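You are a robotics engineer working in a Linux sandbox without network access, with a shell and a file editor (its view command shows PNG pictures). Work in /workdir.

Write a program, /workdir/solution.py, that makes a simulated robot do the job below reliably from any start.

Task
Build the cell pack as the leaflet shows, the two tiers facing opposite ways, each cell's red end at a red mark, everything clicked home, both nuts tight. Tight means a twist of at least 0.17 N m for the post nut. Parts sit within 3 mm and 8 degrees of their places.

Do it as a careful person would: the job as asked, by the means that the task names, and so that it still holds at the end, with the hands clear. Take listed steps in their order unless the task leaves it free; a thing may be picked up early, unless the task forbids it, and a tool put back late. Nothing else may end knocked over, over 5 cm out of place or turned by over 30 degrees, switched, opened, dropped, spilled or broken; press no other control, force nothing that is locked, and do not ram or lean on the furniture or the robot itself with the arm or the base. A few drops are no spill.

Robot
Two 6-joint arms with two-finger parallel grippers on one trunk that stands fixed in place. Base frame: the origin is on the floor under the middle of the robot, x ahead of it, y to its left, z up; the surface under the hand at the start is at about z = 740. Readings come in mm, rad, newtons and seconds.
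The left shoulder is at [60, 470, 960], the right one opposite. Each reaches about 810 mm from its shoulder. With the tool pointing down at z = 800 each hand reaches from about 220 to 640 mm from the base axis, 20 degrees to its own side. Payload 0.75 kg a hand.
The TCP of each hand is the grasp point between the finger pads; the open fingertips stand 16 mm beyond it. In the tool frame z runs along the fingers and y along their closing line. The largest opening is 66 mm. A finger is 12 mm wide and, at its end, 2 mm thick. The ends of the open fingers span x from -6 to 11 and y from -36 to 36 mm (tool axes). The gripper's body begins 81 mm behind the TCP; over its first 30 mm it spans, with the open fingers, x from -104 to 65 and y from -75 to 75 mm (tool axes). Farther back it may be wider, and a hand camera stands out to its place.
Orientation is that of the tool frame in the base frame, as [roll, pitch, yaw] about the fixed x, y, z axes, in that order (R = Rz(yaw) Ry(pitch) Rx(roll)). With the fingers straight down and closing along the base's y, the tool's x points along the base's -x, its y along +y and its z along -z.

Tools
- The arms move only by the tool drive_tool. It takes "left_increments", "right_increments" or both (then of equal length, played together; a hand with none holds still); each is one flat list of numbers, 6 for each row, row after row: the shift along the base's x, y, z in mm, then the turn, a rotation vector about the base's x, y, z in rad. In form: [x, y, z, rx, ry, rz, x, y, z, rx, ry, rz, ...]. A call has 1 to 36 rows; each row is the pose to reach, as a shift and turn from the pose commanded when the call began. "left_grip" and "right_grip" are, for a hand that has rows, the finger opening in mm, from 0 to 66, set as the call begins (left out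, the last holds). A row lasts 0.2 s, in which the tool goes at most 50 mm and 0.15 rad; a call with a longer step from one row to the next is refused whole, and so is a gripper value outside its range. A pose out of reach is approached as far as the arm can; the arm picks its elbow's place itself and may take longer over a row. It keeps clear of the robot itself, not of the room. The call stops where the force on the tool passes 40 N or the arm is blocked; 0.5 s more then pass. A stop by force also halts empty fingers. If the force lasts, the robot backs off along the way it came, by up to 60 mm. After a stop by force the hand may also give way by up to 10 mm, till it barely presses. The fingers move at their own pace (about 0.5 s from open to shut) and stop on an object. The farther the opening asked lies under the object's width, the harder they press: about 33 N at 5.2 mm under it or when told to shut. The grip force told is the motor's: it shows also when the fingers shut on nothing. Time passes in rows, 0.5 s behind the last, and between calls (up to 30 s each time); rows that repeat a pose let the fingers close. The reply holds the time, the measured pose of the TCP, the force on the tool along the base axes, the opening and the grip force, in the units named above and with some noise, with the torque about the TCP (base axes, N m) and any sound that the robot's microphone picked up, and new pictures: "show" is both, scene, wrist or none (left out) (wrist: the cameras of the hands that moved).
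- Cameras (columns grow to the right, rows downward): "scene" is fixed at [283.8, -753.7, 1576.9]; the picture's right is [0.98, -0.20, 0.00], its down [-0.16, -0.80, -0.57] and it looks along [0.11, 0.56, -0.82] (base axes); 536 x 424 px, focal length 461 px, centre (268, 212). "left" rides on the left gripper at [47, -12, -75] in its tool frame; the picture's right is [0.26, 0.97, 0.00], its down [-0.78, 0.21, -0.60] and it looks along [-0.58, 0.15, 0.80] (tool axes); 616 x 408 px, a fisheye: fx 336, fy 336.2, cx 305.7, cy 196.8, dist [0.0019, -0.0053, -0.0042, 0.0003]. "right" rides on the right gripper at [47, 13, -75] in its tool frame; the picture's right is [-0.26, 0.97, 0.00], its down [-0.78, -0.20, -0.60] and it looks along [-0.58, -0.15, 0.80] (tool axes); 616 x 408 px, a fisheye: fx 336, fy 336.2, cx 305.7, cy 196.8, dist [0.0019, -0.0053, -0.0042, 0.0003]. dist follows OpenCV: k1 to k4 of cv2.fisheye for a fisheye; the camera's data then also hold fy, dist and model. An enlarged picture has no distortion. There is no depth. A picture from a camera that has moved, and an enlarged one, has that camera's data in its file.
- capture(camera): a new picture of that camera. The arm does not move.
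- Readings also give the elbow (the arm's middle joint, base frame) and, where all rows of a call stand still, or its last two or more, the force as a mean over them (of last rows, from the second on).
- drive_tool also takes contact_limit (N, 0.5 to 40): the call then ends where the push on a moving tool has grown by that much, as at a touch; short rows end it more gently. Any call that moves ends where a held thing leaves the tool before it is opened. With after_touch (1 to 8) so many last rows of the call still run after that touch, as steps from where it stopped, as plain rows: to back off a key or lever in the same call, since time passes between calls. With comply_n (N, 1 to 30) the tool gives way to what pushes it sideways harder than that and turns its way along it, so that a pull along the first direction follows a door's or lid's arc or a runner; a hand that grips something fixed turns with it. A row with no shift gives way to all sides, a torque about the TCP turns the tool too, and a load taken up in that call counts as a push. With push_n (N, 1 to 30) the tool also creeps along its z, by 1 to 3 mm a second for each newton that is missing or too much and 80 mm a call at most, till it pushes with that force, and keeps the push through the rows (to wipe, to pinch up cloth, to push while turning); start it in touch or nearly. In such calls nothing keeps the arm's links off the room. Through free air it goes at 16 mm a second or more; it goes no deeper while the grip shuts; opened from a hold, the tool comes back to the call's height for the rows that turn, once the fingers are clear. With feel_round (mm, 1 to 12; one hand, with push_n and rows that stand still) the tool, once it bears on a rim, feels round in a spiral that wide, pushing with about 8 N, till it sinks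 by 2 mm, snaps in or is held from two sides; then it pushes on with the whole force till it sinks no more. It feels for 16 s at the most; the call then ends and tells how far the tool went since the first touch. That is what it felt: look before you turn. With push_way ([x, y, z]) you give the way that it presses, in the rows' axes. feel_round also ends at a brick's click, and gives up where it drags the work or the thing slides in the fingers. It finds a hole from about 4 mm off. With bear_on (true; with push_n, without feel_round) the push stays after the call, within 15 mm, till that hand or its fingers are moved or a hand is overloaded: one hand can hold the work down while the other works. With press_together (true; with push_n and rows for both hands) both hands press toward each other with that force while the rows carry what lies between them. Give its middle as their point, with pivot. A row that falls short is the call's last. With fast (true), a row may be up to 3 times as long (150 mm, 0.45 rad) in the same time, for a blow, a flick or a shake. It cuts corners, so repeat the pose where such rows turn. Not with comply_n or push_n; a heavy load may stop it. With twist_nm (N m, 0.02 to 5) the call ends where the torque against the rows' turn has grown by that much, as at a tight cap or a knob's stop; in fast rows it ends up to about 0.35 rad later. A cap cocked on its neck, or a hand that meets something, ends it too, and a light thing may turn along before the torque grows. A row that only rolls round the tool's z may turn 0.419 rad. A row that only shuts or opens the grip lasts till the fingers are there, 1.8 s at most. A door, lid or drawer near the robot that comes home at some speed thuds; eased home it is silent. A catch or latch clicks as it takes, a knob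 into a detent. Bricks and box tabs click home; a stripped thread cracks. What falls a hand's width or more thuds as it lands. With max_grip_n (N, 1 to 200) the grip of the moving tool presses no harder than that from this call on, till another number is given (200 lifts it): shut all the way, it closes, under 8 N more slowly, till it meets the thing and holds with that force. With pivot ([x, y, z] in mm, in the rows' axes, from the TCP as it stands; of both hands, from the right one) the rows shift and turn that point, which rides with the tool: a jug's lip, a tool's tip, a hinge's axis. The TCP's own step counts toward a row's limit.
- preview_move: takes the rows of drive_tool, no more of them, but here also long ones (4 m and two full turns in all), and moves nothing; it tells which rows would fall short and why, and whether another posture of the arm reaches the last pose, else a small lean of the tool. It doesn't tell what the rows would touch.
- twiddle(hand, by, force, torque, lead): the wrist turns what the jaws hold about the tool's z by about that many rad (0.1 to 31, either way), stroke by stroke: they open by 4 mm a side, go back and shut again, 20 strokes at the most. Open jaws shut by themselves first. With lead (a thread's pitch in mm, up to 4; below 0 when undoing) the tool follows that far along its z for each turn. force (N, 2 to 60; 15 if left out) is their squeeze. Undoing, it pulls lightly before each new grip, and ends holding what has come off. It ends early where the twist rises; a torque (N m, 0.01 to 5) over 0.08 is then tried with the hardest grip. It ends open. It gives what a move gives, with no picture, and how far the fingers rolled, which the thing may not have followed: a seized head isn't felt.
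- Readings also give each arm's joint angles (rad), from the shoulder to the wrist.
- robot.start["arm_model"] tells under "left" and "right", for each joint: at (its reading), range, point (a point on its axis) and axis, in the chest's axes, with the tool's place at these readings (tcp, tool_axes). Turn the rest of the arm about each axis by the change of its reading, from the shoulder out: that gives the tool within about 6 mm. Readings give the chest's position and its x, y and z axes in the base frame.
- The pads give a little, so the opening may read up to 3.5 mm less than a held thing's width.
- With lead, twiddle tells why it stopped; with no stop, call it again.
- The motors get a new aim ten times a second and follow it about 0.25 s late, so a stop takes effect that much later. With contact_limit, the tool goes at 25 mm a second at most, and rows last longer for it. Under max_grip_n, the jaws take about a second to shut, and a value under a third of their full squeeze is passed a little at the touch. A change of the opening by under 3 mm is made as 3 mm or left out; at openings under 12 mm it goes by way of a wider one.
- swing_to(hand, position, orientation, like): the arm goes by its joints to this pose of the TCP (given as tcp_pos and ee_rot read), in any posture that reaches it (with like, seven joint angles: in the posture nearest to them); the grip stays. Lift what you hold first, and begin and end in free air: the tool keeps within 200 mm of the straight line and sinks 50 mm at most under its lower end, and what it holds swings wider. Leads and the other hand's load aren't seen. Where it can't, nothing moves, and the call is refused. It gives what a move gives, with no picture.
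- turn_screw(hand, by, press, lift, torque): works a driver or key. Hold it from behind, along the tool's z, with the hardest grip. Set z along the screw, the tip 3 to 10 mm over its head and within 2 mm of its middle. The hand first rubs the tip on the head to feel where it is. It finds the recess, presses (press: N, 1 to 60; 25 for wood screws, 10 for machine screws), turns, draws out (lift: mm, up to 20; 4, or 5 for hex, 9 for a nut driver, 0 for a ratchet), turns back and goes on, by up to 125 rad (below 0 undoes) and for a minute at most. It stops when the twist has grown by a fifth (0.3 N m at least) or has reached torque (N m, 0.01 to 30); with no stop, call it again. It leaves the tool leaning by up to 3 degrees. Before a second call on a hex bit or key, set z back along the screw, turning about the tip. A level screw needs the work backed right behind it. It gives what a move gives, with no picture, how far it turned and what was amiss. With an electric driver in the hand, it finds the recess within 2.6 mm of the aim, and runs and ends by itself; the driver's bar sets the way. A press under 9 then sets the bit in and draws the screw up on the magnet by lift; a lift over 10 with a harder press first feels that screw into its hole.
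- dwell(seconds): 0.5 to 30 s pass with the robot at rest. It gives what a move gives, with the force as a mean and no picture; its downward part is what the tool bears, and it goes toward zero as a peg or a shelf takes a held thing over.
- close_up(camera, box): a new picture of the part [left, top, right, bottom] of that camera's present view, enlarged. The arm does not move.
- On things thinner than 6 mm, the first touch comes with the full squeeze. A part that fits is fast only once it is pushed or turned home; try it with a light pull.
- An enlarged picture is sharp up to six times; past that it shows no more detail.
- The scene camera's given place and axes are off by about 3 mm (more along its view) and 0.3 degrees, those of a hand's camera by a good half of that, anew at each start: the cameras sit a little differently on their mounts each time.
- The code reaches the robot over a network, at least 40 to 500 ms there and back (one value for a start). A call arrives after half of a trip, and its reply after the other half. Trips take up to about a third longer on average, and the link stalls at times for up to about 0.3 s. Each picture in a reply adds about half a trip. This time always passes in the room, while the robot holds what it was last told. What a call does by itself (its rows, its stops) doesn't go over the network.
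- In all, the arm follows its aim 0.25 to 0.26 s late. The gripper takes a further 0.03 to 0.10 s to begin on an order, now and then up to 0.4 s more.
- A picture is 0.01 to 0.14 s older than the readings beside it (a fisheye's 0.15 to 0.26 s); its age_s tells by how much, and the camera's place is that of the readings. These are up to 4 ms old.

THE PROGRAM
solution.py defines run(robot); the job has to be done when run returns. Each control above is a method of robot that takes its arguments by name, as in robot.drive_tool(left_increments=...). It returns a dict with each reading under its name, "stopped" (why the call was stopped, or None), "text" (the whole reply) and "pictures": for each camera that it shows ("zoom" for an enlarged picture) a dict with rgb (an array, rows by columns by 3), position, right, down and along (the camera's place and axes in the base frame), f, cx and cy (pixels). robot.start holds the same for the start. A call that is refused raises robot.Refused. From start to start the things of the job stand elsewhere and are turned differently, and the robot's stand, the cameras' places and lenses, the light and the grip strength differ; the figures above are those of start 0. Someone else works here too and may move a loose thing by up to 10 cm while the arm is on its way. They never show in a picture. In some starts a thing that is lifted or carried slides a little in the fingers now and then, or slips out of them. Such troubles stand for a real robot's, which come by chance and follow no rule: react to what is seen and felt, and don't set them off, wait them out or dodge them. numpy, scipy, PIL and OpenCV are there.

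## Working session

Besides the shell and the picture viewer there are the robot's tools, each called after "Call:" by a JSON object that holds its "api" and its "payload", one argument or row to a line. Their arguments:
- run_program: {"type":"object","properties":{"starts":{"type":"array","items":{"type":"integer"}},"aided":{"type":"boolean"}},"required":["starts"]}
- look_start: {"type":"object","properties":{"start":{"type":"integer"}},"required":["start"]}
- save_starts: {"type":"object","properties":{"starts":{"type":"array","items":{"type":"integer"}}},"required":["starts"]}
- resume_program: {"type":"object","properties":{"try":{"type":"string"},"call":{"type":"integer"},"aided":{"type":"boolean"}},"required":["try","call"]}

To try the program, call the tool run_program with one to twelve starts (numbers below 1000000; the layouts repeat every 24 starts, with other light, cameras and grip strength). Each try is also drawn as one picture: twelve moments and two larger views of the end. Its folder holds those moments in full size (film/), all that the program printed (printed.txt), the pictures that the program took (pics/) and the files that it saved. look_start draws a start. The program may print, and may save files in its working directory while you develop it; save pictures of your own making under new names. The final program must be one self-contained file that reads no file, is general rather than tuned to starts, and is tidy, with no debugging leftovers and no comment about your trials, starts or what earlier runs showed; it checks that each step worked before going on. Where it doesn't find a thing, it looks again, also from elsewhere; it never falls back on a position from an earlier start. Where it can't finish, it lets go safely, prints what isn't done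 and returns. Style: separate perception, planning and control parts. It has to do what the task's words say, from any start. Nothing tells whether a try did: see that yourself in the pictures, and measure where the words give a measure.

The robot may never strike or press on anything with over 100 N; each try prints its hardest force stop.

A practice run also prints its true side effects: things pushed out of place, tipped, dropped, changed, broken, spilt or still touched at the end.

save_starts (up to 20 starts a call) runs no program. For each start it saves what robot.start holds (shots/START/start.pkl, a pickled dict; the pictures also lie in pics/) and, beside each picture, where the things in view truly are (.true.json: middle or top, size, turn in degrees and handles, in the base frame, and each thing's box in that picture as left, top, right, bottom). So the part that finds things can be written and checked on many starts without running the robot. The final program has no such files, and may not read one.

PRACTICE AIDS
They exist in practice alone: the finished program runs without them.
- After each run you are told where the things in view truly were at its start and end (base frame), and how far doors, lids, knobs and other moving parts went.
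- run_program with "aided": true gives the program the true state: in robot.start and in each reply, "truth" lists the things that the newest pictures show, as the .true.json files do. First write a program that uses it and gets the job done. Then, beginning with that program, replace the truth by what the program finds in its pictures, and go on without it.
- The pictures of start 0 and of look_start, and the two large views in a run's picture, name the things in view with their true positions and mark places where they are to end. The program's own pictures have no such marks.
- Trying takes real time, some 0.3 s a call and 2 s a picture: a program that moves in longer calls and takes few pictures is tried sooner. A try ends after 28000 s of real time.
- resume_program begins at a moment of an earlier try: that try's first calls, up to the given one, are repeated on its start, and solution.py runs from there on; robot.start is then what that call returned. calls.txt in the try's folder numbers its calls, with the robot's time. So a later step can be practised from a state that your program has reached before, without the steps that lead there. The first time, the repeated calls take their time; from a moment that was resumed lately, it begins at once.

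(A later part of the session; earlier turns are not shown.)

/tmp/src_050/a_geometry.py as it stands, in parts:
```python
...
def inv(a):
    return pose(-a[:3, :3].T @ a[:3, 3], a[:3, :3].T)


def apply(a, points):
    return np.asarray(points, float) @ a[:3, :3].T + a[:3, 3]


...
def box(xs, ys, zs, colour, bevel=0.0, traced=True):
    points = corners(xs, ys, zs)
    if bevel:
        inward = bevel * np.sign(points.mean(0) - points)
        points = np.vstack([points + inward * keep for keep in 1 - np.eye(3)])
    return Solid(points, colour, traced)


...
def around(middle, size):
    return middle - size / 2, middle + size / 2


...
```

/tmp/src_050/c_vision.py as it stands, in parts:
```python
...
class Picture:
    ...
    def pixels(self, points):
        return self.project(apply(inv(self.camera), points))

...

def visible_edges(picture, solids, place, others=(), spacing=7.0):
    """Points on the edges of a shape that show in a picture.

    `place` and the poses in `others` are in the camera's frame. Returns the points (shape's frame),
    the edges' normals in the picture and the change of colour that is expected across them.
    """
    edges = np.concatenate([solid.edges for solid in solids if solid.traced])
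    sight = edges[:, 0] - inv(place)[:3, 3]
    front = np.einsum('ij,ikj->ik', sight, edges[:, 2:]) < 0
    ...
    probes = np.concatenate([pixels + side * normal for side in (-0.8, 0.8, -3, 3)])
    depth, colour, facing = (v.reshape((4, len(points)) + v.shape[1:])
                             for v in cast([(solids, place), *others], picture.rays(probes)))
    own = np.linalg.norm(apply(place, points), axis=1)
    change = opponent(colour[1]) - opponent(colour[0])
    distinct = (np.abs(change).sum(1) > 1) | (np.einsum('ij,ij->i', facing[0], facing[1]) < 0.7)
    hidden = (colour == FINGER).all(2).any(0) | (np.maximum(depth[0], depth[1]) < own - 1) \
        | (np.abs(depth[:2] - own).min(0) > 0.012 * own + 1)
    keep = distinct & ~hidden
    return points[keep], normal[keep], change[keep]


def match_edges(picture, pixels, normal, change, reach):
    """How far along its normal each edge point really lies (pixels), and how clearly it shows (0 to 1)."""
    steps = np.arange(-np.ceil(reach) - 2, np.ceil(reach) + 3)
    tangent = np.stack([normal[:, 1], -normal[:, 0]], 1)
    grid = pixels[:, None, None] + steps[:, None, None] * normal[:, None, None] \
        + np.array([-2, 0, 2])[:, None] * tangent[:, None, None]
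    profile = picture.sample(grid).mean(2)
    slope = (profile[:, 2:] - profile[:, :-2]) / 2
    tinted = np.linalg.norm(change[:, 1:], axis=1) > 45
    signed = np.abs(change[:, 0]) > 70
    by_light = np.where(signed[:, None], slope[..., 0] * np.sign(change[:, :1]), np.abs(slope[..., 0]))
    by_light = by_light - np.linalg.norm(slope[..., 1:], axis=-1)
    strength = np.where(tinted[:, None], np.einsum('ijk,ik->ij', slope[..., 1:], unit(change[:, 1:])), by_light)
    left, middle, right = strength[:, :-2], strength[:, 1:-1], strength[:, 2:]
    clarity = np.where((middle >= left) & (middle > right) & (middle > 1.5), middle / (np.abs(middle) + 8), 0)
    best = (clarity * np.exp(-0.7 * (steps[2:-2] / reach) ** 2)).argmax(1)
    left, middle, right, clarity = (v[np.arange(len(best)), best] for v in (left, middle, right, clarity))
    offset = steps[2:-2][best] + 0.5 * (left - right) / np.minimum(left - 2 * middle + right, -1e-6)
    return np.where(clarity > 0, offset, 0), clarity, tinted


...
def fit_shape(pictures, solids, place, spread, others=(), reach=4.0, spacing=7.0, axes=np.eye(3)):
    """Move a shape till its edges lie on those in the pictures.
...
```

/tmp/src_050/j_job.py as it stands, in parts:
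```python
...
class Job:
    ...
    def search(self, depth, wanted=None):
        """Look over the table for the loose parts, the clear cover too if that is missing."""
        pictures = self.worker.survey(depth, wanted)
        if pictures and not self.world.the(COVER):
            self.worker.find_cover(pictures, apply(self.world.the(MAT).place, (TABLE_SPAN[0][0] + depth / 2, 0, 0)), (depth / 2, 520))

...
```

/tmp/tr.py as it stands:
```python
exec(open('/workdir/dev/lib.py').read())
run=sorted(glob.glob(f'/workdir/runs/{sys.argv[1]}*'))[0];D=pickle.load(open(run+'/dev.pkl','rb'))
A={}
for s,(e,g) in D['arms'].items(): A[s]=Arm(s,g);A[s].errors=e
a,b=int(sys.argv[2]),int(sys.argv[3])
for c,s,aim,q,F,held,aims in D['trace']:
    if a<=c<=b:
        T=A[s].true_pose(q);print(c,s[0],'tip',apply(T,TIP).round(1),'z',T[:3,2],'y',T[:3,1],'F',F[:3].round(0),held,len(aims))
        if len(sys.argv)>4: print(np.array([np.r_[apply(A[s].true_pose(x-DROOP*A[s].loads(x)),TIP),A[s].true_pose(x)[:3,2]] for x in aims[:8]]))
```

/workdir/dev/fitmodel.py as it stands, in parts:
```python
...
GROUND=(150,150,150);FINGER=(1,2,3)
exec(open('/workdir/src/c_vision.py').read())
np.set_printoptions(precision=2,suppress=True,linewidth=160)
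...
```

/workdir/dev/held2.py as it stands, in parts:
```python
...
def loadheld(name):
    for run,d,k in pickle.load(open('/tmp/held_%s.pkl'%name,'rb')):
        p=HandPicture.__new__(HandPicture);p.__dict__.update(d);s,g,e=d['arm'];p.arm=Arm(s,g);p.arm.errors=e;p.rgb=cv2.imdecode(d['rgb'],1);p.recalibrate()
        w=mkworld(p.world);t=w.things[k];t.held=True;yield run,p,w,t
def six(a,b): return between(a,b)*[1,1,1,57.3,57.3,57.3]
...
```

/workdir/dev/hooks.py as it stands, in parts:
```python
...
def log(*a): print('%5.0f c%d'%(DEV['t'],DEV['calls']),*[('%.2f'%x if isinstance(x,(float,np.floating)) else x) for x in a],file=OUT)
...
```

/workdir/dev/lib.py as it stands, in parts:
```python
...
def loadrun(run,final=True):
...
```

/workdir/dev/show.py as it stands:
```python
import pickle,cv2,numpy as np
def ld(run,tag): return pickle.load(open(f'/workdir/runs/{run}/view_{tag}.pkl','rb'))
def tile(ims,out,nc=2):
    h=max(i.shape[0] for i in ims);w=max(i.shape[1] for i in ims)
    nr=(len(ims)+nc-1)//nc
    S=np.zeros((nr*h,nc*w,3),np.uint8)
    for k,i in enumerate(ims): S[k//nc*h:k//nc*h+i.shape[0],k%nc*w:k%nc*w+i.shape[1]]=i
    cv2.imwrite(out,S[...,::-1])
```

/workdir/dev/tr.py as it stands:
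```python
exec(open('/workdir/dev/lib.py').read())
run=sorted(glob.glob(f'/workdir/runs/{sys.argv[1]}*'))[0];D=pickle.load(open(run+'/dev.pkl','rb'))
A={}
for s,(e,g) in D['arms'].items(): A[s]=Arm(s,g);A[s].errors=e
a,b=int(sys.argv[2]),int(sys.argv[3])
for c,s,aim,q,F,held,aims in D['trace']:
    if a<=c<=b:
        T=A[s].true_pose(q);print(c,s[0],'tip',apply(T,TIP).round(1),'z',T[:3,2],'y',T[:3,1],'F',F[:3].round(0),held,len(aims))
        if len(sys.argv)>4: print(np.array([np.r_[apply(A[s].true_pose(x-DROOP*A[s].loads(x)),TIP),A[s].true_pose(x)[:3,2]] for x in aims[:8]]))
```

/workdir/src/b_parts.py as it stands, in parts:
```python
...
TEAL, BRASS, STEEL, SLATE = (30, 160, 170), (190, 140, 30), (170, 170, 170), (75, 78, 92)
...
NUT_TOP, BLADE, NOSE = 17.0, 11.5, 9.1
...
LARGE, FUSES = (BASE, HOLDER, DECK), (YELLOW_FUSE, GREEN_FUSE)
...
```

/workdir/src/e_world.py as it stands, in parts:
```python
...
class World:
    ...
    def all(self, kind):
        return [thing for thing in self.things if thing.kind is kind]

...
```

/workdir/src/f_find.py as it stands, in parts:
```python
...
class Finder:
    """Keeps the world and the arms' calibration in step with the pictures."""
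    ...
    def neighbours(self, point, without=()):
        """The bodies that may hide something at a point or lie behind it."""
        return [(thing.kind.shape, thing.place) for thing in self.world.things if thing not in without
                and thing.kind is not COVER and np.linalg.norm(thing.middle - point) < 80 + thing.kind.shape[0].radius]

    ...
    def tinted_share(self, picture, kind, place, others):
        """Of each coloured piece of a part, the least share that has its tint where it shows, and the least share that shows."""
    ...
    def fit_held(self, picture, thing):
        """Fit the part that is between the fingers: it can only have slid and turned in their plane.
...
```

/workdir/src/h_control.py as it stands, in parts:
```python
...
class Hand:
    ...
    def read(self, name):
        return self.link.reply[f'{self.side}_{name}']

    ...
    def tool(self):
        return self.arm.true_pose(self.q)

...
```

View /workdir/v/a.png

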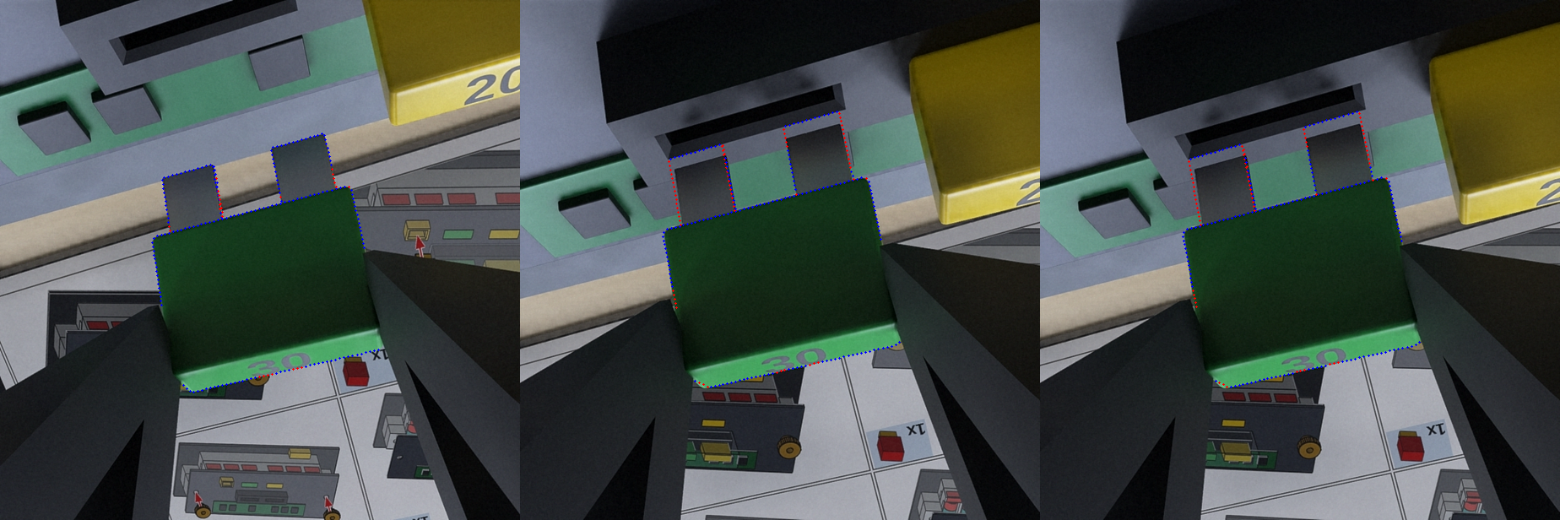

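```bash
cd /workdir; cp -r src /tmp/src_051; python3 dev/tr.py 051_start96 1222 1250; python3 - <<'E'
exec(open('/workdir/dev/lib.py').read())
A,pics,W=loadrun('051_start96',False)
for p in pics:
    if 1222<p.number<1255: print(p.number,[(n,pl[:3,3].round(0)) for n,pl,s in p.world if not s and n not in('mat',)])
E
```

```text
1222 r tip [482.8 -19.  864.8] z [ 0.76 -0.01 -0.65] y [ 0.01  1.   -0.01] F [-1. -2. -7.] green fuse 4
1224 r tip [483.  -19.3 902.9] z [ 0.76 -0.01 -0.65] y [ 0.01  1.   -0.  ] F [ 0.  0. -6.] green fuse 5
1227 r tip [ 404.8 -156.4  796.4] z [ 0.66  0.02 -0.75] y [ 0.   -1.   -0.02] F [ 6.  9. -7.] green fuse 38
1229 r tip [ 404.7 -156.7  796.6] z [ 0.66  0.02 -0.76] y [ 0.01 -1.   -0.02] F [-1. -3. -1.] green fuse 1
1231 r tip [ 412.4 -156.3  780.4] z [ 0.67  0.02 -0.74] y [ 0.   -1.   -0.03] F [ -6. -15.  22.] green fuse 7
1233 r tip [ 412.9 -156.3  814.9] z [ 0.68  0.02 -0.74] y [ 0.   -1.   -0.03] F [ 6.  7. -7.] green fuse 5
1235 r tip [ 403.3 -156.5  795.2] z [ 0.65  0.01 -0.76] y [ 0.01 -1.   -0.01] F [1. 2. 3.] green fuse 3
1237 r tip [ 402.8 -156.9  794.8] z [ 0.65  0.01 -0.76] y [ 0.   -1.   -0.01] F [ 2.  3. -2.] green fuse 1
1240 r tip [ 403.1 -156.3  830.8] z [ 0.66  0.01 -0.76] y [ 0.01 -1.   -0.01] F [-0.  0. -6.] green fuse 5
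1242 r tip [ 403.9 -158.3  793.4] z [ 0.65  0.01 -0.76] y [ 0.01 -1.   -0.01] F [-2. -1.  4.] green fuse 4
1244 r tip [ 403.9 -158.3  793.3] z [ 0.65  0.01 -0.76] y [ 0.01 -1.   -0.01] F [ 0.  1. -1.] green fuse 1
1247 r tip [ 404.3 -159.4  829.5] z [ 0.65  0.01 -0.76] y [ 0.01 -1.   -0.01] F [ 0. -3. -7.] green fuse 5
1249 r tip [ 403.5 -157.   793.9] z [ 0.65  0.01 -0.76] y [ 0.   -1.   -0.01] F [-4. -4.  4.] green fuse 4
1229 [('base', array([488.,   2., 750.])), ('plug', array([ 360., -182.,  755.])), ('cover', array([364.,  -8., 762.])), ('green fuse', array([ 419., -157.,  791.]))]
1230 [('base', array([488.,   2., 750.])), ('plug', array([ 360., -182.,  755.])), ('cover', array([364.,  -8., 762.])), ('green fuse', array([ 419., -157.,  791.]))]
1237 [('base', array([488.,   2., 750.])), ('plug', array([ 360., -182.,  755.])), ('cover', array([364.,  -8., 762.])), ('green fuse', array([ 418., -157.,  789.]))]
1238 [('base', array([488.,   2., 750.])), ('plug', array([ 360., -182.,  755.])), ('cover', array([364.,  -8., 762.])), ('green fuse', array([ 418., -157.,  789.]))]
1244 [('base', array([488.,   2., 750.])), ('plug', array([ 360., -182.,  755.])), ('cover', array([364.,  -8., 762.])), ('green fuse', array([ 419., -158.,  787.])), ('green fuse', array([ 395., -171.,  764.]))]
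1245 [('base', array([488.,   2., 750.])), ('plug', array([ 360., -182.,  755.])), ('cover', array([364.,  -8., 762.])), ('green fuse', array([ 419., -158.,  787.])), ('green fuse', array([ 395., -171.,  764.]))]
1251 [('base', array([488.,   2., 750.])), ('plug', array([ 360., -182.,  755.])), ('cover', array([364.,  -8., 762.])), ('green fuse', array([ 418., -157.,  788.])), ('green fuse', array([ 396., -171.,  764.]))]
1252 [('base', array([488.,   2., 750.])), ('plug', array([ 360., -182.,  755.])), ('cover', array([364.,  -8., 762.])), ('green fuse', array([ 418., -157.,  788.])), ('green fuse', array([ 396., -171.,  764.]))]
```

```bash
cd /workdir; cat > dev/hs.py <<'E'
import glob,re,sys,collections,numpy as np
S=collections.defaultdict(list)
for a in sys.argv[1:]:
  for f in sorted(glob.glob(f'/workdir/runs/{a}*/log.txt')):
    k=None
    for l in open(f):
        m=re.search(r'approach . (\w+)\(',l)
        if m: k=m[1]
        m=re.search(r'c(\d+) +held ([\d.]+) (\d+)',l)
        if m: S[k].append((float(m[2]),int(m[3]),f.split('/')[3][:3]+'_'+f.split('/')[3][9:]+':'+m[1]))
for k,v in S.items():
    s=np.array([x[0] for x in v]);print(k,len(v),np.quantile(s,[.01,.05,.25,.5]).round(2),[x for x in v if x[0]<.55 and '_96' not in x[2]][:14])
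E
python3 dev/hs.py 047 050 051
```

```text
cell 456 [0.75 0.79 0.84 0.91] []
plug 159 [0.72 0.85 0.91 0.97] []
uppe 127 [0.83 0.85 0.88 0.9 ] []
fuse 105 [0.77 0.83 0.86 0.88] []
nut 287 [0.44 0.55 0.76 0.8 ] [(0.39, 81, '047_53:706'), (0.52, 110, '047_55:786'), (0.44, 93, '047_56:673'), (0.43, 102, '047_56:695'), (0.54, 124, '047_56:699'), (0.44, 74, '047_64:803'), (0.53, 114, '050_73:847'), (0.51, 107, '050_73:852'), (0.37, 84, '050_84:736'), (0.49, 81, '050_90:209'), (0.54, 122, '051_103:731'), (0.54, 133, '051_107:760'), (0.49, 102, '051_119:701')]
yell 130 [0.55 0.72 0.89 0.98] [(0.54, 138, '047_62:988')]
gree 146 [0.08 0.12 0.84 0.91] []
cove 197 [0.51 0.6  0.73 0.84] [(0.51, 25, '051_100:1098'), (0.51, 25, '051_100:1102'), (0.51, 61, '051_103:181'), (0.45, 30, '051_109:1443'), (0.47, 53, '051_99:1052')]
```

```bash
cd /workdir; sed -n 60,152p src/a_geometry.py; cat > dev/held5.py <<'E'
exec(open('/workdir/dev/held2.py').read().split("if __name__")[0])
S=[];last=None
for run,p,w,t in loadheld('gree'):
    key=(run,t.kind.name)
    if not S or S[-1][0]!=key or p.number-last>22: S.append((key,[]))
    last=p.number;S[-1][1].append((p,w,t))
def evaluate(fitter,show=1.0,n=2):
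    out=[]
    for key,seq in S:
        if len(seq)<3: continue
        L0=inv(seq[0][0].tool)@seq[0][2].place;row=[]
        for p,w,t in seq[:n]:
            keep=t.place;t.place=p.tool@L0;f=fitter(Finder(w,[p.arm]),p,t);d=inv(t.place)@f.place;t.place=keep
            s=np.sign((inv(L0)[:3,2])[0]);tip=apply(d,(0,0,-BLADE))-(0,0,-BLADE)
            row.append([f.share,s*tip[0],tip[2],s*six(np.eye(4),d)[4]])
        out.append((key,np.array(row)))
    for col in ('yellow','green'):
        a=np.array([r for k,r in out if col in k[1]]);d=a[:,1]-a[:,0]
        print(col,len(a),'share',a[...,0].mean().round(2),'median',np.median(a[...,1:],(0,1)),'mad',np.median(np.abs(a[...,1:]-np.median(a[...,1:],(0,1))),(0,1)),'rms step',np.sqrt((d[:,1:]**2).mean(0)))
    for k,r in out:
        if np.abs(r[:,1]).max()>show or np.abs(r[:,3]).max()>2.5: print('  ',k[0][:3],k[0][9:],k[1][:1],*r)
if __name__=='__main__': evaluate(lambda F,p,t:F.fit_held(p,t))
E
python3 dev/held5.py
```

```text
def nudge(a, step):
    """The pose shifted by step[:3] and turned by step[3:] about its own origin, in the outer axes."""
    return pose(a[:3, 3] + step[:3], rot(step[3:]) @ a[:3, :3])


def between(a, b):
    """The step with which nudge takes a to b."""
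    return np.r_[b[:3, 3] - a[:3, 3], rotvec(b[:3, :3] @ a[:3, :3].T)]


def ramp(value, zero, one):
    return np.clip((value - zero) / (one - zero), 0, 1)


def heading(v):
    return float(np.arctan2(v[1], v[0]))


class Solid:
    """A convex body of one colour: its face planes and its edges."""

    def __init__(self, points, colour, traced=True):
        points = np.asarray(points, float)
        hull = ConvexHull(points)
        self.colour, self.traced = colour, traced
        self.points, self.triangles = points[hull.vertices], points[hull.simplices]
        _, first = np.unique(hull.equations.round(4) + 0.0, axis=0, return_index=True)
        self.planes = hull.equations[first]
        self.middle = (self.points.min(0) + self.points.max(0)) / 2
        self.radius = np.linalg.norm(self.points - self.middle, axis=1).max()
        edges = []
        for i, (corners, others) in enumerate(zip(hull.simplices, hull.neighbors)):
            for k, j in enumerate(others):
                if j > i and hull.equations[i, :3] @ hull.equations[j, :3] < 0.9999:
                    a, b = np.delete(corners, k)
                    edges.append([points[a], points[b], hull.equations[i, :3], hull.equations[j, :3]])
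        self.edges = np.array(edges)

    def hit(self, origin, rays):
        """The distance along each ray to the body (inf for a miss) and the normal there."""
        rate = rays @ self.planes[:, :3].T
        rate[np.abs(rate) < 1e-9] = 1e-9
        when = -(self.planes[:, :3] @ origin + self.planes[:, 3]) / rate
        entries = np.where(rate < 0, when, -np.inf)
        enter, leave = entries.max(1), np.where(rate > 0, when, np.inf).min(1)
        return np.where((enter < leave) & (enter > 0), enter, np.inf), self.planes[entries.argmax(1), :3]

    def distance(self, points):
        """A lower bound of each point's distance from the body, negative inside."""
        return (points @ self.planes[:, :3].T + self.planes[:, 3]).max(-1)


def moved(solids, place):
    return [Solid(apply(place, solid.points), solid.colour, solid.traced) for solid in solids]


def corners(xs, ys, zs):
    return np.array([(x, y, z) for x in xs for y in ys for z in zs], float)


def box(xs, ys, zs, colour, bevel=0.0, traced=True):
    points = corners(xs, ys, zs)
    if bevel:
        inward = bevel * np.sign(points.mean(0) - points)
        points = np.vstack([points + inward * keep for keep in 1 - np.eye(3)])
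    return Solid(points, colour, traced)


def rod(middle, axis, radius, span, colour, sides=24, traced=True):
    """A cylinder along one of the axes (0, 1 or 2)."""
    angles = np.arange(sides) * 2 * np.pi / sides
    radius *= 2 / (1 + np.cos(np.pi / sides))
    ring = np.array([(end, radius * np.cos(a), radius * np.sin(a)) for end in span for a in angles])
    return Solid(np.roll(ring, axis, axis=1) + middle, colour, traced)


def around(middle, size):
    return middle - size / 2, middle + size / 2


def thinned(points, spacing):
    return points[np.unique(np.round(points / spacing).astype(int), axis=0, return_index=True)[1]]


def skin(solids, spacing):
    """Points all over the surfaces of solids, their corners among them."""
    points = [solid.points for solid in solids]
    for triangle in np.concatenate([solid.triangles for solid in solids]):
        count = int(np.linalg.norm(triangle - np.roll(triangle, 1, 0), axis=1).max() / spacing) + 1
        a, b = np.triu_indices(count + 1)
        points.append(np.stack([a, b - a, count - b], 1) @ triangle / count)
    return thinned(np.vstack(points), spacing)
yellow 22 share 0.79 median [ 0.11  0.44 -0.15] mad [0.44 0.28 0.59] rms step [3.26 1.96 9.48]
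green 22 share 0.85 median [-0.13 -0.04  0.23] mad [0.45 0.2  0.53] rms step [3.57 1.92 8.08]
   050 72 g [ 0.91 -0.74  0.04  0.64] [ 0.4   0.4   0.43 -3.14]
   050 77 y [ 0.83 -0.31  0.42 -0.89] [ 0.3   2.8   5.08 -4.81]
   050 78 y [0.83 2.21 0.66 4.83] [ 0.34 -4.43  3.77 20.24]
   050 83 g [  0.9   10.     2.58 -19.04] [ 0.36 -2.7  -1.23  5.9 ]
   050 84 g [ 0.95  0.72 -0.2  -3.44] [ 0.7  -5.99  5.05 21.37]
   050 90 y [ 0.6  -0.51  0.44  0.29] [  0.46   2.16   2.22 -15.4 ]
   051 100 y [ 0.91  0.12 -0.04 -0.  ] [ 0.47  2.   -3.16 -6.13]
   051 103 y [ 0.98  1.03  0.14 -1.69] [ 0.53  6.47  1.04 -4.42]
   051 107 y [ 0.85  1.89  0.86 -3.49] [ 0.86  1.86  0.8  -3.36]
   051 107 g [ 0.91  2.49  1.7  -1.17] [ 0.98  3.29  1.72 -4.78]
   051 109 g [ 0.9  -0.69 -0.14  0.82] [ 0.19  7.14 -1.31 -0.19]
   051 111 y [ 0.79  0.38  0.12 -0.65] [0.26 5.25 5.83 2.26]
   051 111 g [ 0.95  3.35  0.17 -2.39] [ 0.87  3.32  0.24 -2.47]
   051 117 y [ 0.81 -1.69 -0.67  0.09] [ 0.47 -4.74  1.06 18.36]
   051 117 g [ 0.93  0.12  0.12 -0.5 ] [0.33 0.84 2.45 7.53]
   051 118 g [ 0.84 -0.35 -0.33 -0.16] [ 0.66 -1.   -0.91  3.5 ]
   051 96 y [ 0.5   2.05  0.3  -5.79] [ 0.59 -4.96  0.65  8.05]
   051 96 g [ 0.88  4.37 -0.04 -5.13] [ 0.81  1.49 -0.17  4.31]
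   051 99 y [ 0.92  3.19  0.36 -0.67] [  0.53  10.69   2.3  -30.67]
   051 99 g [ 0.97  0.5  -0.33 -2.56] [ 0.99  0.52 -0.32 -2.58]
```

```bash
cd /workdir; python3 - <<'E'
s=open('dev/held5.py').read()
s=s.replace("""    key=(run,t.kind.name)
    if not S or S[-1][0]!=key or p.number-last>22: S.append((key,[]))""","""    G=[int(l.split()[1][1:]) for l in open(f'/workdir/runs/{run}/log.txt') if 'grasp miss' in l]
    key=(run,t.kind.name,max(g for g in G if g<p.number))
    if not S or S[-1][0]!=key: S.append((key,[]))""").replace("loadheld('gree')","loadheld(globals().get('HELD','gree'))")
open('dev/held5.py','w').write(s)
E
python3 dev/held5.py
cat > /tmp/t1.py <<'E'
exec(open('/workdir/dev/held5.py').read().split("if __name__")[0])
_ve=visible_edges
src=open('/workdir/src/c_vision.py').read();a=src.index('def visible_edges');b=src.index('def match_edges')
exec(src[a:b].replace("    keep = distinct & ~hidden","    change[:, 0] *= np.where((colour[:2] == STEEL).all(2).any(0), 0.2, 1)\n    keep = distinct & ~hidden"))
print('unsigned');evaluate(lambda F,p,t:F.fit_held(p,t))
E
python3 /tmp/t1.py
```

```text
yellow 23 share 0.92 median [-0.12  0.34 -0.06] mad [0.23 0.19 0.21] rms step [1.47 0.11 2.9 ]
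green 22 share 0.93 median [-0.03 -0.04  0.14] mad [0.41 0.2  0.4 ] rms step [0.69 0.81 2.36]
   051 107 y [ 0.85  1.89  0.86 -3.49] [ 0.86  1.86  0.8  -3.36]
   051 107 g [ 0.91  2.49  1.7  -1.17] [ 0.98  3.29  1.72 -4.78]
   051 111 g [ 0.95  3.35  0.17 -2.39] [ 0.87  3.32  0.24 -2.47]
   051 118 g [ 0.84 -0.35 -0.33 -0.16] [ 0.66 -1.   -0.91  3.5 ]
   051 96 y [ 0.5   2.05  0.3  -5.79] [ 0.59 -4.96  0.65  8.05]
   051 96 g [ 0.88  4.37 -0.04 -5.13] [ 0.81  1.49 -0.17  4.31]
   051 99 g [ 0.97  0.5  -0.33 -2.56] [ 0.99  0.52 -0.32 -2.58]Traceback (most recent call last):
  File "/tmp/t1.py", line 1, in <module>
    exec(open('/workdir/dev/held5.py').read().split("if __name__")[0])
    ~~~~^^^^^^^^^^^^^^^^^^^^^^^^^^^^^^^^^^^^^^^^^^^^^^^^^^^^^^^^^^^^^^
  File "<string>", line 1
    exec(open('/workdir/dev/held2.py').read().split("
                                                    ^
SyntaxError: unterminated string literal (detected at line 1)
```

```bash
cd /workdir; sed -i 's/split("if __name__")\[0\])$/rsplit("if __name__",1)[0])/' /tmp/t1.py; sed -i '1s/.*/exec(open("\/workdir\/dev\/held5.py").read().rsplit("\\nif __name__",1)[0])/' /tmp/t1.py; cat >> /tmp/t1.py <<'E'
def tight(F,p,t,spread=[2,1,1,.03,.1,.03]):
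    kind,others,axes=t.kind,F.neighbours(t.middle,[t]),p.tool[:3,:3]
    a=fit_shape([p],kind.shape,t.place,spread,others,1.5,5,axes);b=F.fit_held(p,t)
    return max([a,b],key=lambda fit: fit.share * fit.count * (0.2 + F.tinted_share(p, kind, fit.place, others)[0]))
print('tight too');evaluate(tight)
for k in FUSES:
    k.shape[0]=box(around(0,8.7),around(0,28.8),(0.1,21.2),k.shape[0].colour)
print('sharp');evaluate(lambda F,p,t:F.fit_held(p,t))
print('sharp tight');evaluate(tight)
E
python3 /tmp/t1.py
```

```text
unsigned
yellow 23 share 0.94 median [-0.15  0.34  0.  ] mad [0.2  0.17 0.21] rms step [1.5  0.11 2.87]
green 22 share 0.95 median [-0.   -0.03  0.16] mad [0.4  0.19 0.42] rms step [0.7  0.97 2.23]
   051 107 y [ 0.85  1.95  0.67 -3.33] [ 0.89  1.89  0.72 -3.3 ]
   051 107 g [ 0.91  2.49  1.7  -1.17] [ 0.98  3.29  1.72 -4.78]
   051 111 g [ 0.97  3.36  0.17 -2.4 ] [ 0.98  3.37  0.15 -2.35]
   051 96 y [ 0.5   2.05  0.3  -5.79] [ 0.6  -5.09  0.69  7.91]
   051 96 g [ 0.88  4.37 -0.04 -5.13] [ 0.8   1.48 -0.16  4.29]
   051 99 g [ 0.97  0.5  -0.33 -2.56] [ 0.99  0.52 -0.32 -2.58]
tight too
yellow 23 share 0.94 median [-0.13  0.32 -0.03] mad [0.2  0.16 0.19] rms step [0.13 0.06 0.31]
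green 22 share 0.95 median [-0.   -0.04  0.16] mad [0.4  0.19 0.42] rms step [0.7  0.97 2.23]
   051 107 y [ 0.85  1.95  0.67 -3.33] [ 0.89  1.89  0.72 -3.3 ]
   051 107 g [ 0.91  2.49  1.7  -1.17] [ 0.98  3.29  1.72 -4.78]
   051 111 g [ 0.97  3.36  0.17 -2.4 ] [ 0.98  3.37  0.15 -2.35]
   051 96 y [ 0.51  0.55  0.36 -3.17] [ 0.78  0.44  0.34 -2.81]
   051 96 g [ 0.88  4.37 -0.04 -5.13] [ 0.8   1.48 -0.16  4.29]
   051 99 g [ 0.97  0.5  -0.33 -2.56] [ 0.99  0.51 -0.28 -2.6 ]
sharp
yellow 23 share 0.82 median [ 0.19 -0.02 -0.21] mad [0.38 0.26 0.32] rms step [0.14 0.69 0.6 ]
green 22 share 0.87 median [ 0.49 -0.55  1.39] mad [0.62 0.41 1.51] rms step [0.82 2.81 1.37]
   050 72 g [ 0.95 -0.5   0.09  2.19] [ 0.86  1.3  -7.14  3.88]
   050 73 g [ 0.82 -0.22 -0.28 -0.19] [ 0.85  1.02 -4.95  3.81]
   050 77 g [ 0.75 -0.04 -2.27  2.66] [ 0.79  0.36 -2.16  0.67]
   050 78 g [ 0.87 -0.92 -0.24  2.55] [ 0.86 -1.01 -0.25  2.68]
   050 83 g [0.79 0.04 0.25 2.26] [ 0.77  1.86 -6.09  3.1 ]
   050 84 y [ 0.86  0.72 -3.42  2.87] [ 0.82  0.7  -3.47  2.95]
   050 87 y [ 0.82  0.57 -1.48  0.37] [ 0.81  1.04 -4.37  3.02]
   050 89 g [ 0.85  1.37 -6.82  3.89] [ 0.96  0.6  -2.25  1.14]
   050 90 y [ 0.92  1.14 -0.74  0.36] [ 0.89  1.08 -0.66  0.28]
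   050 90 g [ 0.89  0.48 -7.28  4.26] [ 0.93  0.5  -7.29  4.21]
   051 103 g [ 0.97 -0.03  0.23  2.42] [ 0.83 -0.07  0.13  2.58]
   051 107 y [ 0.89  3.03 -1.73 -2.24] [ 0.81  2.98 -1.73 -2.18]
   051 107 g [ 0.76  2.79  1.7  -2.4 ] [ 0.79  3.99 -1.38 -3.44]
   051 111 g [ 0.92  4.26 -0.9  -2.47] [ 0.92  4.31 -0.9  -2.57]
   051 117 g [ 0.78  1.17 -6.25  3.24] [ 0.89  1.04 -6.33  3.49]
   051 118 g [ 0.79  1.14 -5.59  3.61] [ 0.87 -0.77 -0.27  1.76]
   051 96 y [ 0.53  0.55  0.42 -3.3 ] [ 0.75  0.69  0.38 -3.38]
   051 96 g [ 0.89  4.74 -0.32 -3.82] [ 0.95  4.79 -0.37 -3.94]
   051 99 g [ 0.97  0.62 -0.95 -2.37] [ 0.88  0.59 -0.67 -2.53]
sharp tight
yellow 23 share 0.82 median [ 0.19 -0.02 -0.19] mad [0.38 0.25 0.32] rms step [0.14 0.69 0.6 ]
green 22 share 0.88 median [ 0.49 -0.42  1.07] mad [0.62 0.44 1.48] rms step [0.82 2.8  1.43]
   050 72 g [ 0.95 -0.49  0.06  2.19] [ 0.86  1.3  -7.14  3.88]
   050 73 g [ 0.82 -0.22 -0.28 -0.2 ] [ 0.85  1.02 -4.95  3.81]
   050 77 g [ 0.75 -0.04 -2.27  2.66] [ 0.79  0.36 -2.16  0.67]
   050 78 g [ 0.87 -0.92 -0.24  2.55] [ 0.86 -1.   -0.27  2.67]
   050 83 g [0.79 0.04 0.25 2.26] [ 0.77  1.86 -6.09  3.1 ]
   050 84 y [ 0.86  0.72 -3.42  2.87] [ 0.82  0.7  -3.47  2.95]
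   050 87 y [ 0.82  0.57 -1.48  0.37] [ 0.81  1.04 -4.37  3.02]
   050 89 g [ 0.85  1.37 -6.82  3.89] [ 0.96  0.6  -2.25  1.14]
   050 90 y [ 0.92  1.03 -0.56  0.28] [ 0.89  0.97 -0.38  0.07]
   050 90 g [ 0.89  0.48 -7.28  4.26] [ 0.93  0.5  -7.29  4.21]
   051 107 y [ 0.89  3.03 -1.73 -2.24] [ 0.81  2.98 -1.73 -2.18]
   051 107 g [ 0.76  2.79  1.7  -2.4 ] [ 0.79  3.99 -1.38 -3.44]
   051 111 g [ 0.92  4.26 -0.9  -2.47] [ 0.92  4.31 -0.9  -2.57]
   051 117 g [ 0.78  1.17 -6.25  3.24] [ 0.89  1.04 -6.33  3.49]
   051 118 g [ 0.79  1.14 -5.59  3.61] [ 0.87 -0.77 -0.27  1.76]
   051 96 y [ 0.54  0.55  0.42 -3.24] [ 0.76  0.57  0.39 -3.26]
   051 96 g [ 0.89  4.74 -0.32 -3.82] [ 0.95  4.79 -0.37 -3.94]
   051 99 g [ 0.97  0.62 -0.95 -2.37] [ 0.88  0.59 -0.67 -2.53]
```

```bash
cd /workdir; cat > /tmp/t2.py <<'E'
exec(open("/workdir/dev/held5.py").read().rsplit("\nif __name__",1)[0])
src=open('/workdir/src/c_vision.py').read();a=src.index('def visible_edges');b=src.index('def match_edges')
def tight(F,p,t,spread=[2,1,1,.03,.1,.03]):
    kind,others,axes=t.kind,F.neighbours(t.middle,[t]),p.tool[:3,:3]
    a=fit_shape([p],kind.shape,t.place,spread,others,1.5,5,axes);b=F.fit_held(p,t)
    return max([a,b],key=lambda fit: fit.share * fit.count * (0.2 + F.tinted_share(p, kind, fit.place, others)[0]))
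def chain(fitter):
    R={}
    for key,seq in S:
        if len(seq)<3: continue
        L=inv(seq[0][0].tool)@seq[0][2].place;row=[]
        for p,w,t in seq[:4]:
            keep=t.place;t.place=p.tool@L;f=fitter(Finder(w,[p.arm]),p,t);d=inv(t.place)@f.place;t.place=keep
            s=np.sign((inv(L)[:3,2])[0]);tip=apply(d,(0,0,-BLADE))-(0,0,-BLADE);L=inv(p.tool)@f.place
            row.append('%.2f %4.1f %4.1f %4.1f'%(f.share,s*tip[0],tip[2],s*six(np.eye(4),d)[4]))
        R[key]=' | '.join(row[1:])
    return R
R1=chain(lambda F,p,t:F.fit_held(p,t))
exec(src[a:b].replace("    keep = distinct & ~hidden","    change[:, 0] *= np.where((colour[:2] == STEEL).all(2).any(0), 0.2, 1)\n    keep = distinct & ~hidden"))
R2=chain(tight)
for k in R1: print(k[0][:3],k[0][9:].rjust(3),k[1][0],R1[k].ljust(66),'##',R2[k])
E
python3 /tmp/t2.py
```

```text
050  72 y 0.63  0.7 -0.0 -0.9 | 0.82  0.1  0.1 -0.3                          ## 0.69 -0.5  0.1  1.0 | 0.87  0.6  0.0 -1.3
050  72 g 0.99 -0.1 -0.1  0.2 | 0.81 -2.9 -0.8  6.2                          ## 0.99 -0.1 -0.1  0.2 | 0.81 -2.9 -0.8  6.2
050  73 y 0.84  0.2 -0.0 -0.5 | 0.89 -0.3  0.0  0.8                          ## 0.92 -0.4  0.0  1.2 | 0.95  0.2 -0.0 -0.6
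050  73 g 0.90  0.1 -0.1 -0.2 | 1.00 -0.4 -0.1  1.0                          ## 0.93  0.1 -0.3  0.1 | 0.88 -0.4 -0.2  1.1
050  74 y 1.00 -0.0  0.1 -0.1 | 1.00 -0.4 -0.0  0.8                          ## 1.00 -0.0  0.1 -0.1 | 1.00 -0.4 -0.0  0.8
050  74 g 0.87 -0.0 -0.0  0.1 | 1.00 -0.2 -0.3 -0.3                          ## 0.99 -0.0  0.0 -0.0 | 1.00 -0.3 -0.4 -0.2
050  77 y 1.00 -0.0 -0.0  0.1 | 1.00 -2.1  0.1  4.1                          ## 1.00 -0.0 -0.0  0.1 | 1.00 -2.1  0.0  4.1
050  77 g 1.00 -0.0 -0.2  0.2 | 1.00 -1.9 -0.4  3.9                          ## 1.00 -0.0 -0.1  0.1 | 1.00 -1.9 -0.5  4.0
050  78 y 1.00 -0.1  0.1 -0.0 | 1.00 -0.1  0.0  0.2                          ## 1.00 -0.1  0.1 -0.0 | 1.00 -0.1  0.0  0.2
050  78 g 1.00 -0.1 -0.1  0.2 | 0.81 -2.9 -0.7  5.8                          ## 1.00 -0.1 -0.1  0.2 | 0.81 -2.9 -0.8  5.8
050  81 y 0.98 -0.1  0.1  0.1 | 1.00  0.0  0.0 -0.0                          ## 0.98 -0.1  0.1  0.0 | 1.00  0.0  0.0 -0.0
050  81 g 0.86  0.9 -2.9  1.2 | 0.91  0.3  0.3 -0.5                          ## 0.86  0.9 -2.8  1.1 | 0.91  0.3  0.3 -0.5
050  83 y 0.91 -0.0 -0.1  0.3 | 0.98 -0.4  0.0  0.9                          ## 0.98 -0.0 -0.0  0.1 | 0.98 -0.4 -0.1  1.0
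050  83 g 1.00 -0.0 -0.2  0.4 | 0.90 10.0  2.6 -19.0 | 0.92 -4.7 -1.7 13.0   ## 1.00  0.0 -0.1  0.0 | 0.90 10.0  2.6 -19.0 | 0.94 -4.7 -1.7 13.0
050  84 y 0.94 -0.1  0.1 -0.1 | 1.00 -0.1 -0.0  0.3                          ## 0.95 -0.1  0.2 -0.1 | 1.00 -0.1  0.0  0.2
050  84 g 0.87  0.2 -0.0 -0.5 | 0.89 -0.6 -0.1  0.3                          ## 0.94  0.2  0.0 -0.7 | 0.96 -0.6 -0.1  0.5
050  85 y 0.91 -0.1  0.1  0.0 | 1.00 -0.2 -0.0  0.5                          ## 0.93 -0.0  0.1 -0.0 | 1.00 -0.2 -0.0  0.5
050  87 y 0.92 -0.1  0.2  0.0 | 1.00 -0.1 -0.1  0.3                          ## 0.93 -0.1  0.2  0.0 | 1.00 -0.1 -0.0  0.3
050  87 g 0.85 -0.1  0.1  0.0 | 0.92 -0.8 -0.1  2.2                          ## 0.98 -0.0  0.1 -0.1 | 0.93 -0.9 -0.1  2.2
050  89 y 1.00 -0.0  0.0  0.0 | 1.00 -0.9 -0.1  2.0                          ## 1.00 -0.0  0.0  0.0 | 1.00 -0.9 -0.1  2.0
050  89 g 1.00 -0.0 -0.0  0.0 | 0.85 -1.1 -0.4  2.4                          ## 1.00 -0.0  0.0  0.0 | 0.85 -1.1 -0.4  2.4
050  90 y 0.89 -0.1  0.1 -0.1 | 1.00 -0.0  0.0 -0.0                          ## 0.94 -0.1  0.1 -0.1 | 1.00 -0.0  0.1 -0.0
050  90 g 0.99  0.0 -0.0 -0.0 | 0.99 -0.3  0.1  0.5                          ## 0.99  0.0 -0.0 -0.0 | 0.99 -0.3 -0.0  0.5
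051 100 y 1.00 -0.0 -0.0  0.0 | 1.00 -2.0  0.1  4.1                          ## 1.00 -0.0 -0.0  0.0 | 1.00 -2.0  0.0  4.1
051 100 g 0.84  0.0 -0.1  0.0 | 0.97 -0.1 -0.0  0.2                          ## 0.98  0.0 -0.0 -0.1 | 0.99 -0.1 -0.1  0.3
051 103 y 1.00 -0.1 -0.0  0.2 | 1.00 -0.2  0.1  0.3                          ## 1.00 -0.1 -0.0  0.2 | 1.00 -0.2  0.1  0.3
051 103 g 1.00 -0.1 -0.1  0.2 | 0.99 -0.1 -0.0  0.3                          ## 1.00 -0.1 -0.0  0.2 | 0.99 -0.1 -0.0  0.3
051 107 y 0.86 -0.0 -0.1  0.1 | 0.99 -3.5 -1.5  9.1                          ## 0.90 -0.0 -0.2  0.2 | 0.99 -3.5 -1.3  8.9
051 107 g 0.98  0.8  0.0 -3.6 | 0.97 -2.2 -0.2  5.3 | 0.99  2.6  3.2 -3.7    ## 0.98  0.8  0.0 -3.6 | 0.97 -2.2 -0.2  5.3 | 0.99  2.6  3.2 -3.7
051 109 y 1.00 -0.0  0.1 -0.0 | 1.00 -0.2 -0.1  0.5                          ## 1.00  0.0 -0.0  0.0 | 1.00 -0.2 -0.1  0.5
051 109 g 0.79  0.3 -3.0  2.5 | 0.98 -0.0  0.0  0.1 | 0.75  1.1  1.1  0.8    ## 0.79  0.3 -3.0  2.5 | 0.98 -0.0 -0.0  0.1 | 0.75  1.1  1.1  0.8
051 111 y 1.00 -0.0  0.0 -0.0 | 1.00 -0.1  0.0  0.1 | 1.00  1.6  0.4 -3.3    ## 1.00 -0.0  0.0 -0.0 | 1.00 -0.1  0.0  0.1 | 1.00  1.6  0.4 -3.4
051 111 g 0.87 -0.0  0.0  0.0 | 0.98 -0.1 -0.1  0.3                          ## 0.98  0.0 -0.0  0.1 | 0.99 -0.1 -0.1  0.3
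051 116 y 0.91 -0.0  0.1 -0.1 | 1.00 -1.4 -0.1  2.8                          ## 0.98 -0.0  0.1 -0.1 | 1.00 -1.4 -0.1  2.8
051 116 g 0.89  0.3 -0.0 -0.8 | 0.90 -0.7  0.0  0.5                          ## 0.97  0.1 -0.0 -0.3 | 0.96 -0.4 -0.0 -0.1
051 117 y 1.00 -0.1  0.1  0.1 | 1.00 -0.1  0.0  0.0                          ## 1.00 -0.1  0.1  0.1 | 1.00 -0.1  0.0  0.0
051 117 g 0.99 -0.1 -0.0  0.1 | 0.99  0.1 -0.1 -0.7                          ## 0.99 -0.1 -0.0  0.1 | 0.99  0.0 -0.1 -0.3
051 118 y 1.00 -0.1  0.1  0.0 | 1.00 -0.1 -0.1  0.2                          ## 1.00 -0.1  0.1  0.0 | 1.00 -0.1 -0.1  0.2
051 118 g 0.76  0.9 -2.8  1.2 | 0.92  0.2  0.2 -0.0 | 0.93  1.7  1.2 -2.9    ## 0.75  1.0 -2.7  1.0 | 0.95  0.2  0.2  0.0 | 0.98  1.7  1.4 -3.0
051 119 y 0.85 -0.0  0.0 -0.0 | 0.98 -0.1  0.0  0.2                          ## 0.87 -0.0  0.0 -0.0 | 0.99 -0.1  0.0  0.3
051 119 g 0.96  0.1  0.0  0.3 | 0.93  0.4  0.1  0.3                          ## 0.96  0.1  0.0  0.5 | 0.94  0.4  0.1  0.3
051  96 y 0.75 -1.0  0.1  2.0 | 0.85 -0.0  0.0  0.0                          ## 0.80 -0.2 -0.0  0.4 | 0.90  0.5 -0.0 -0.9
051  96 g 0.81 -2.9  0.1  9.4 | 0.24  1.3 -2.1  1.6 | 0.09  5.0 -1.2 -12.7   ## 0.96  0.1 -0.1  0.0 | 0.47  1.1  0.9  0.9 | 0.87  6.8  2.8 -8.2
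051  99 y 1.00 -0.1  0.1  0.0 | 1.00 -0.4 -0.0  0.7                          ## 1.00 -0.1  0.1  0.0 | 1.00 -0.4 -0.0  0.7
051  99 g 0.99  0.0  0.0 -0.0 | 0.93 -0.6 -0.2  0.1                          ## 0.99  0.0  0.0 -0.0 | 0.93 -0.6 -0.2  0.1
```

```bash
cd /workdir; cat > /tmp/t3.py <<'E'
exec(open("/workdir/dev/held5.py").read().rsplit("\nif __name__",1)[0])
ims=[]
for key,seq in S:
    if len(seq)<3 or key[1][0]!='g' or key[0] not in('051_start118','051_start109','050_start81'): continue
    for k in (1,):
      p,w,t=seq[k];F=Finder(w,[p.arm]);others=F.neighbours(t.middle,[t])
      for pl in (t.place,F.fit_held(p,t).place):
        v=inv(p.camera);pts,n,ch=visible_edges(p,t.kind.shape,v@pl,[(s,v@a) for s,a in others]+p.screens,5)
        px=p.pixels(apply(pl,pts));off,cl,ti=match_edges(p,px,n,ch,6);im=p.rgb.copy()
        for q,o,c,tt in zip(px,off,cl,ti): cv2.circle(im,tuple(int(round(x)) for x in q),1+int(tt),(0,0,255) if abs(o)<1.5 and c>0 else (255,0,0),-1)
        ims.append(cv2.resize(im,(460,460),interpolation=cv2.INTER_AREA))
cv2.imwrite('/workdir/v/a.png',np.vstack([np.hstack(ims[k::2]) for k in (0,1)])[...,::-1])
E
python3 /tmp/t3.py
```

```text
(no output)
```

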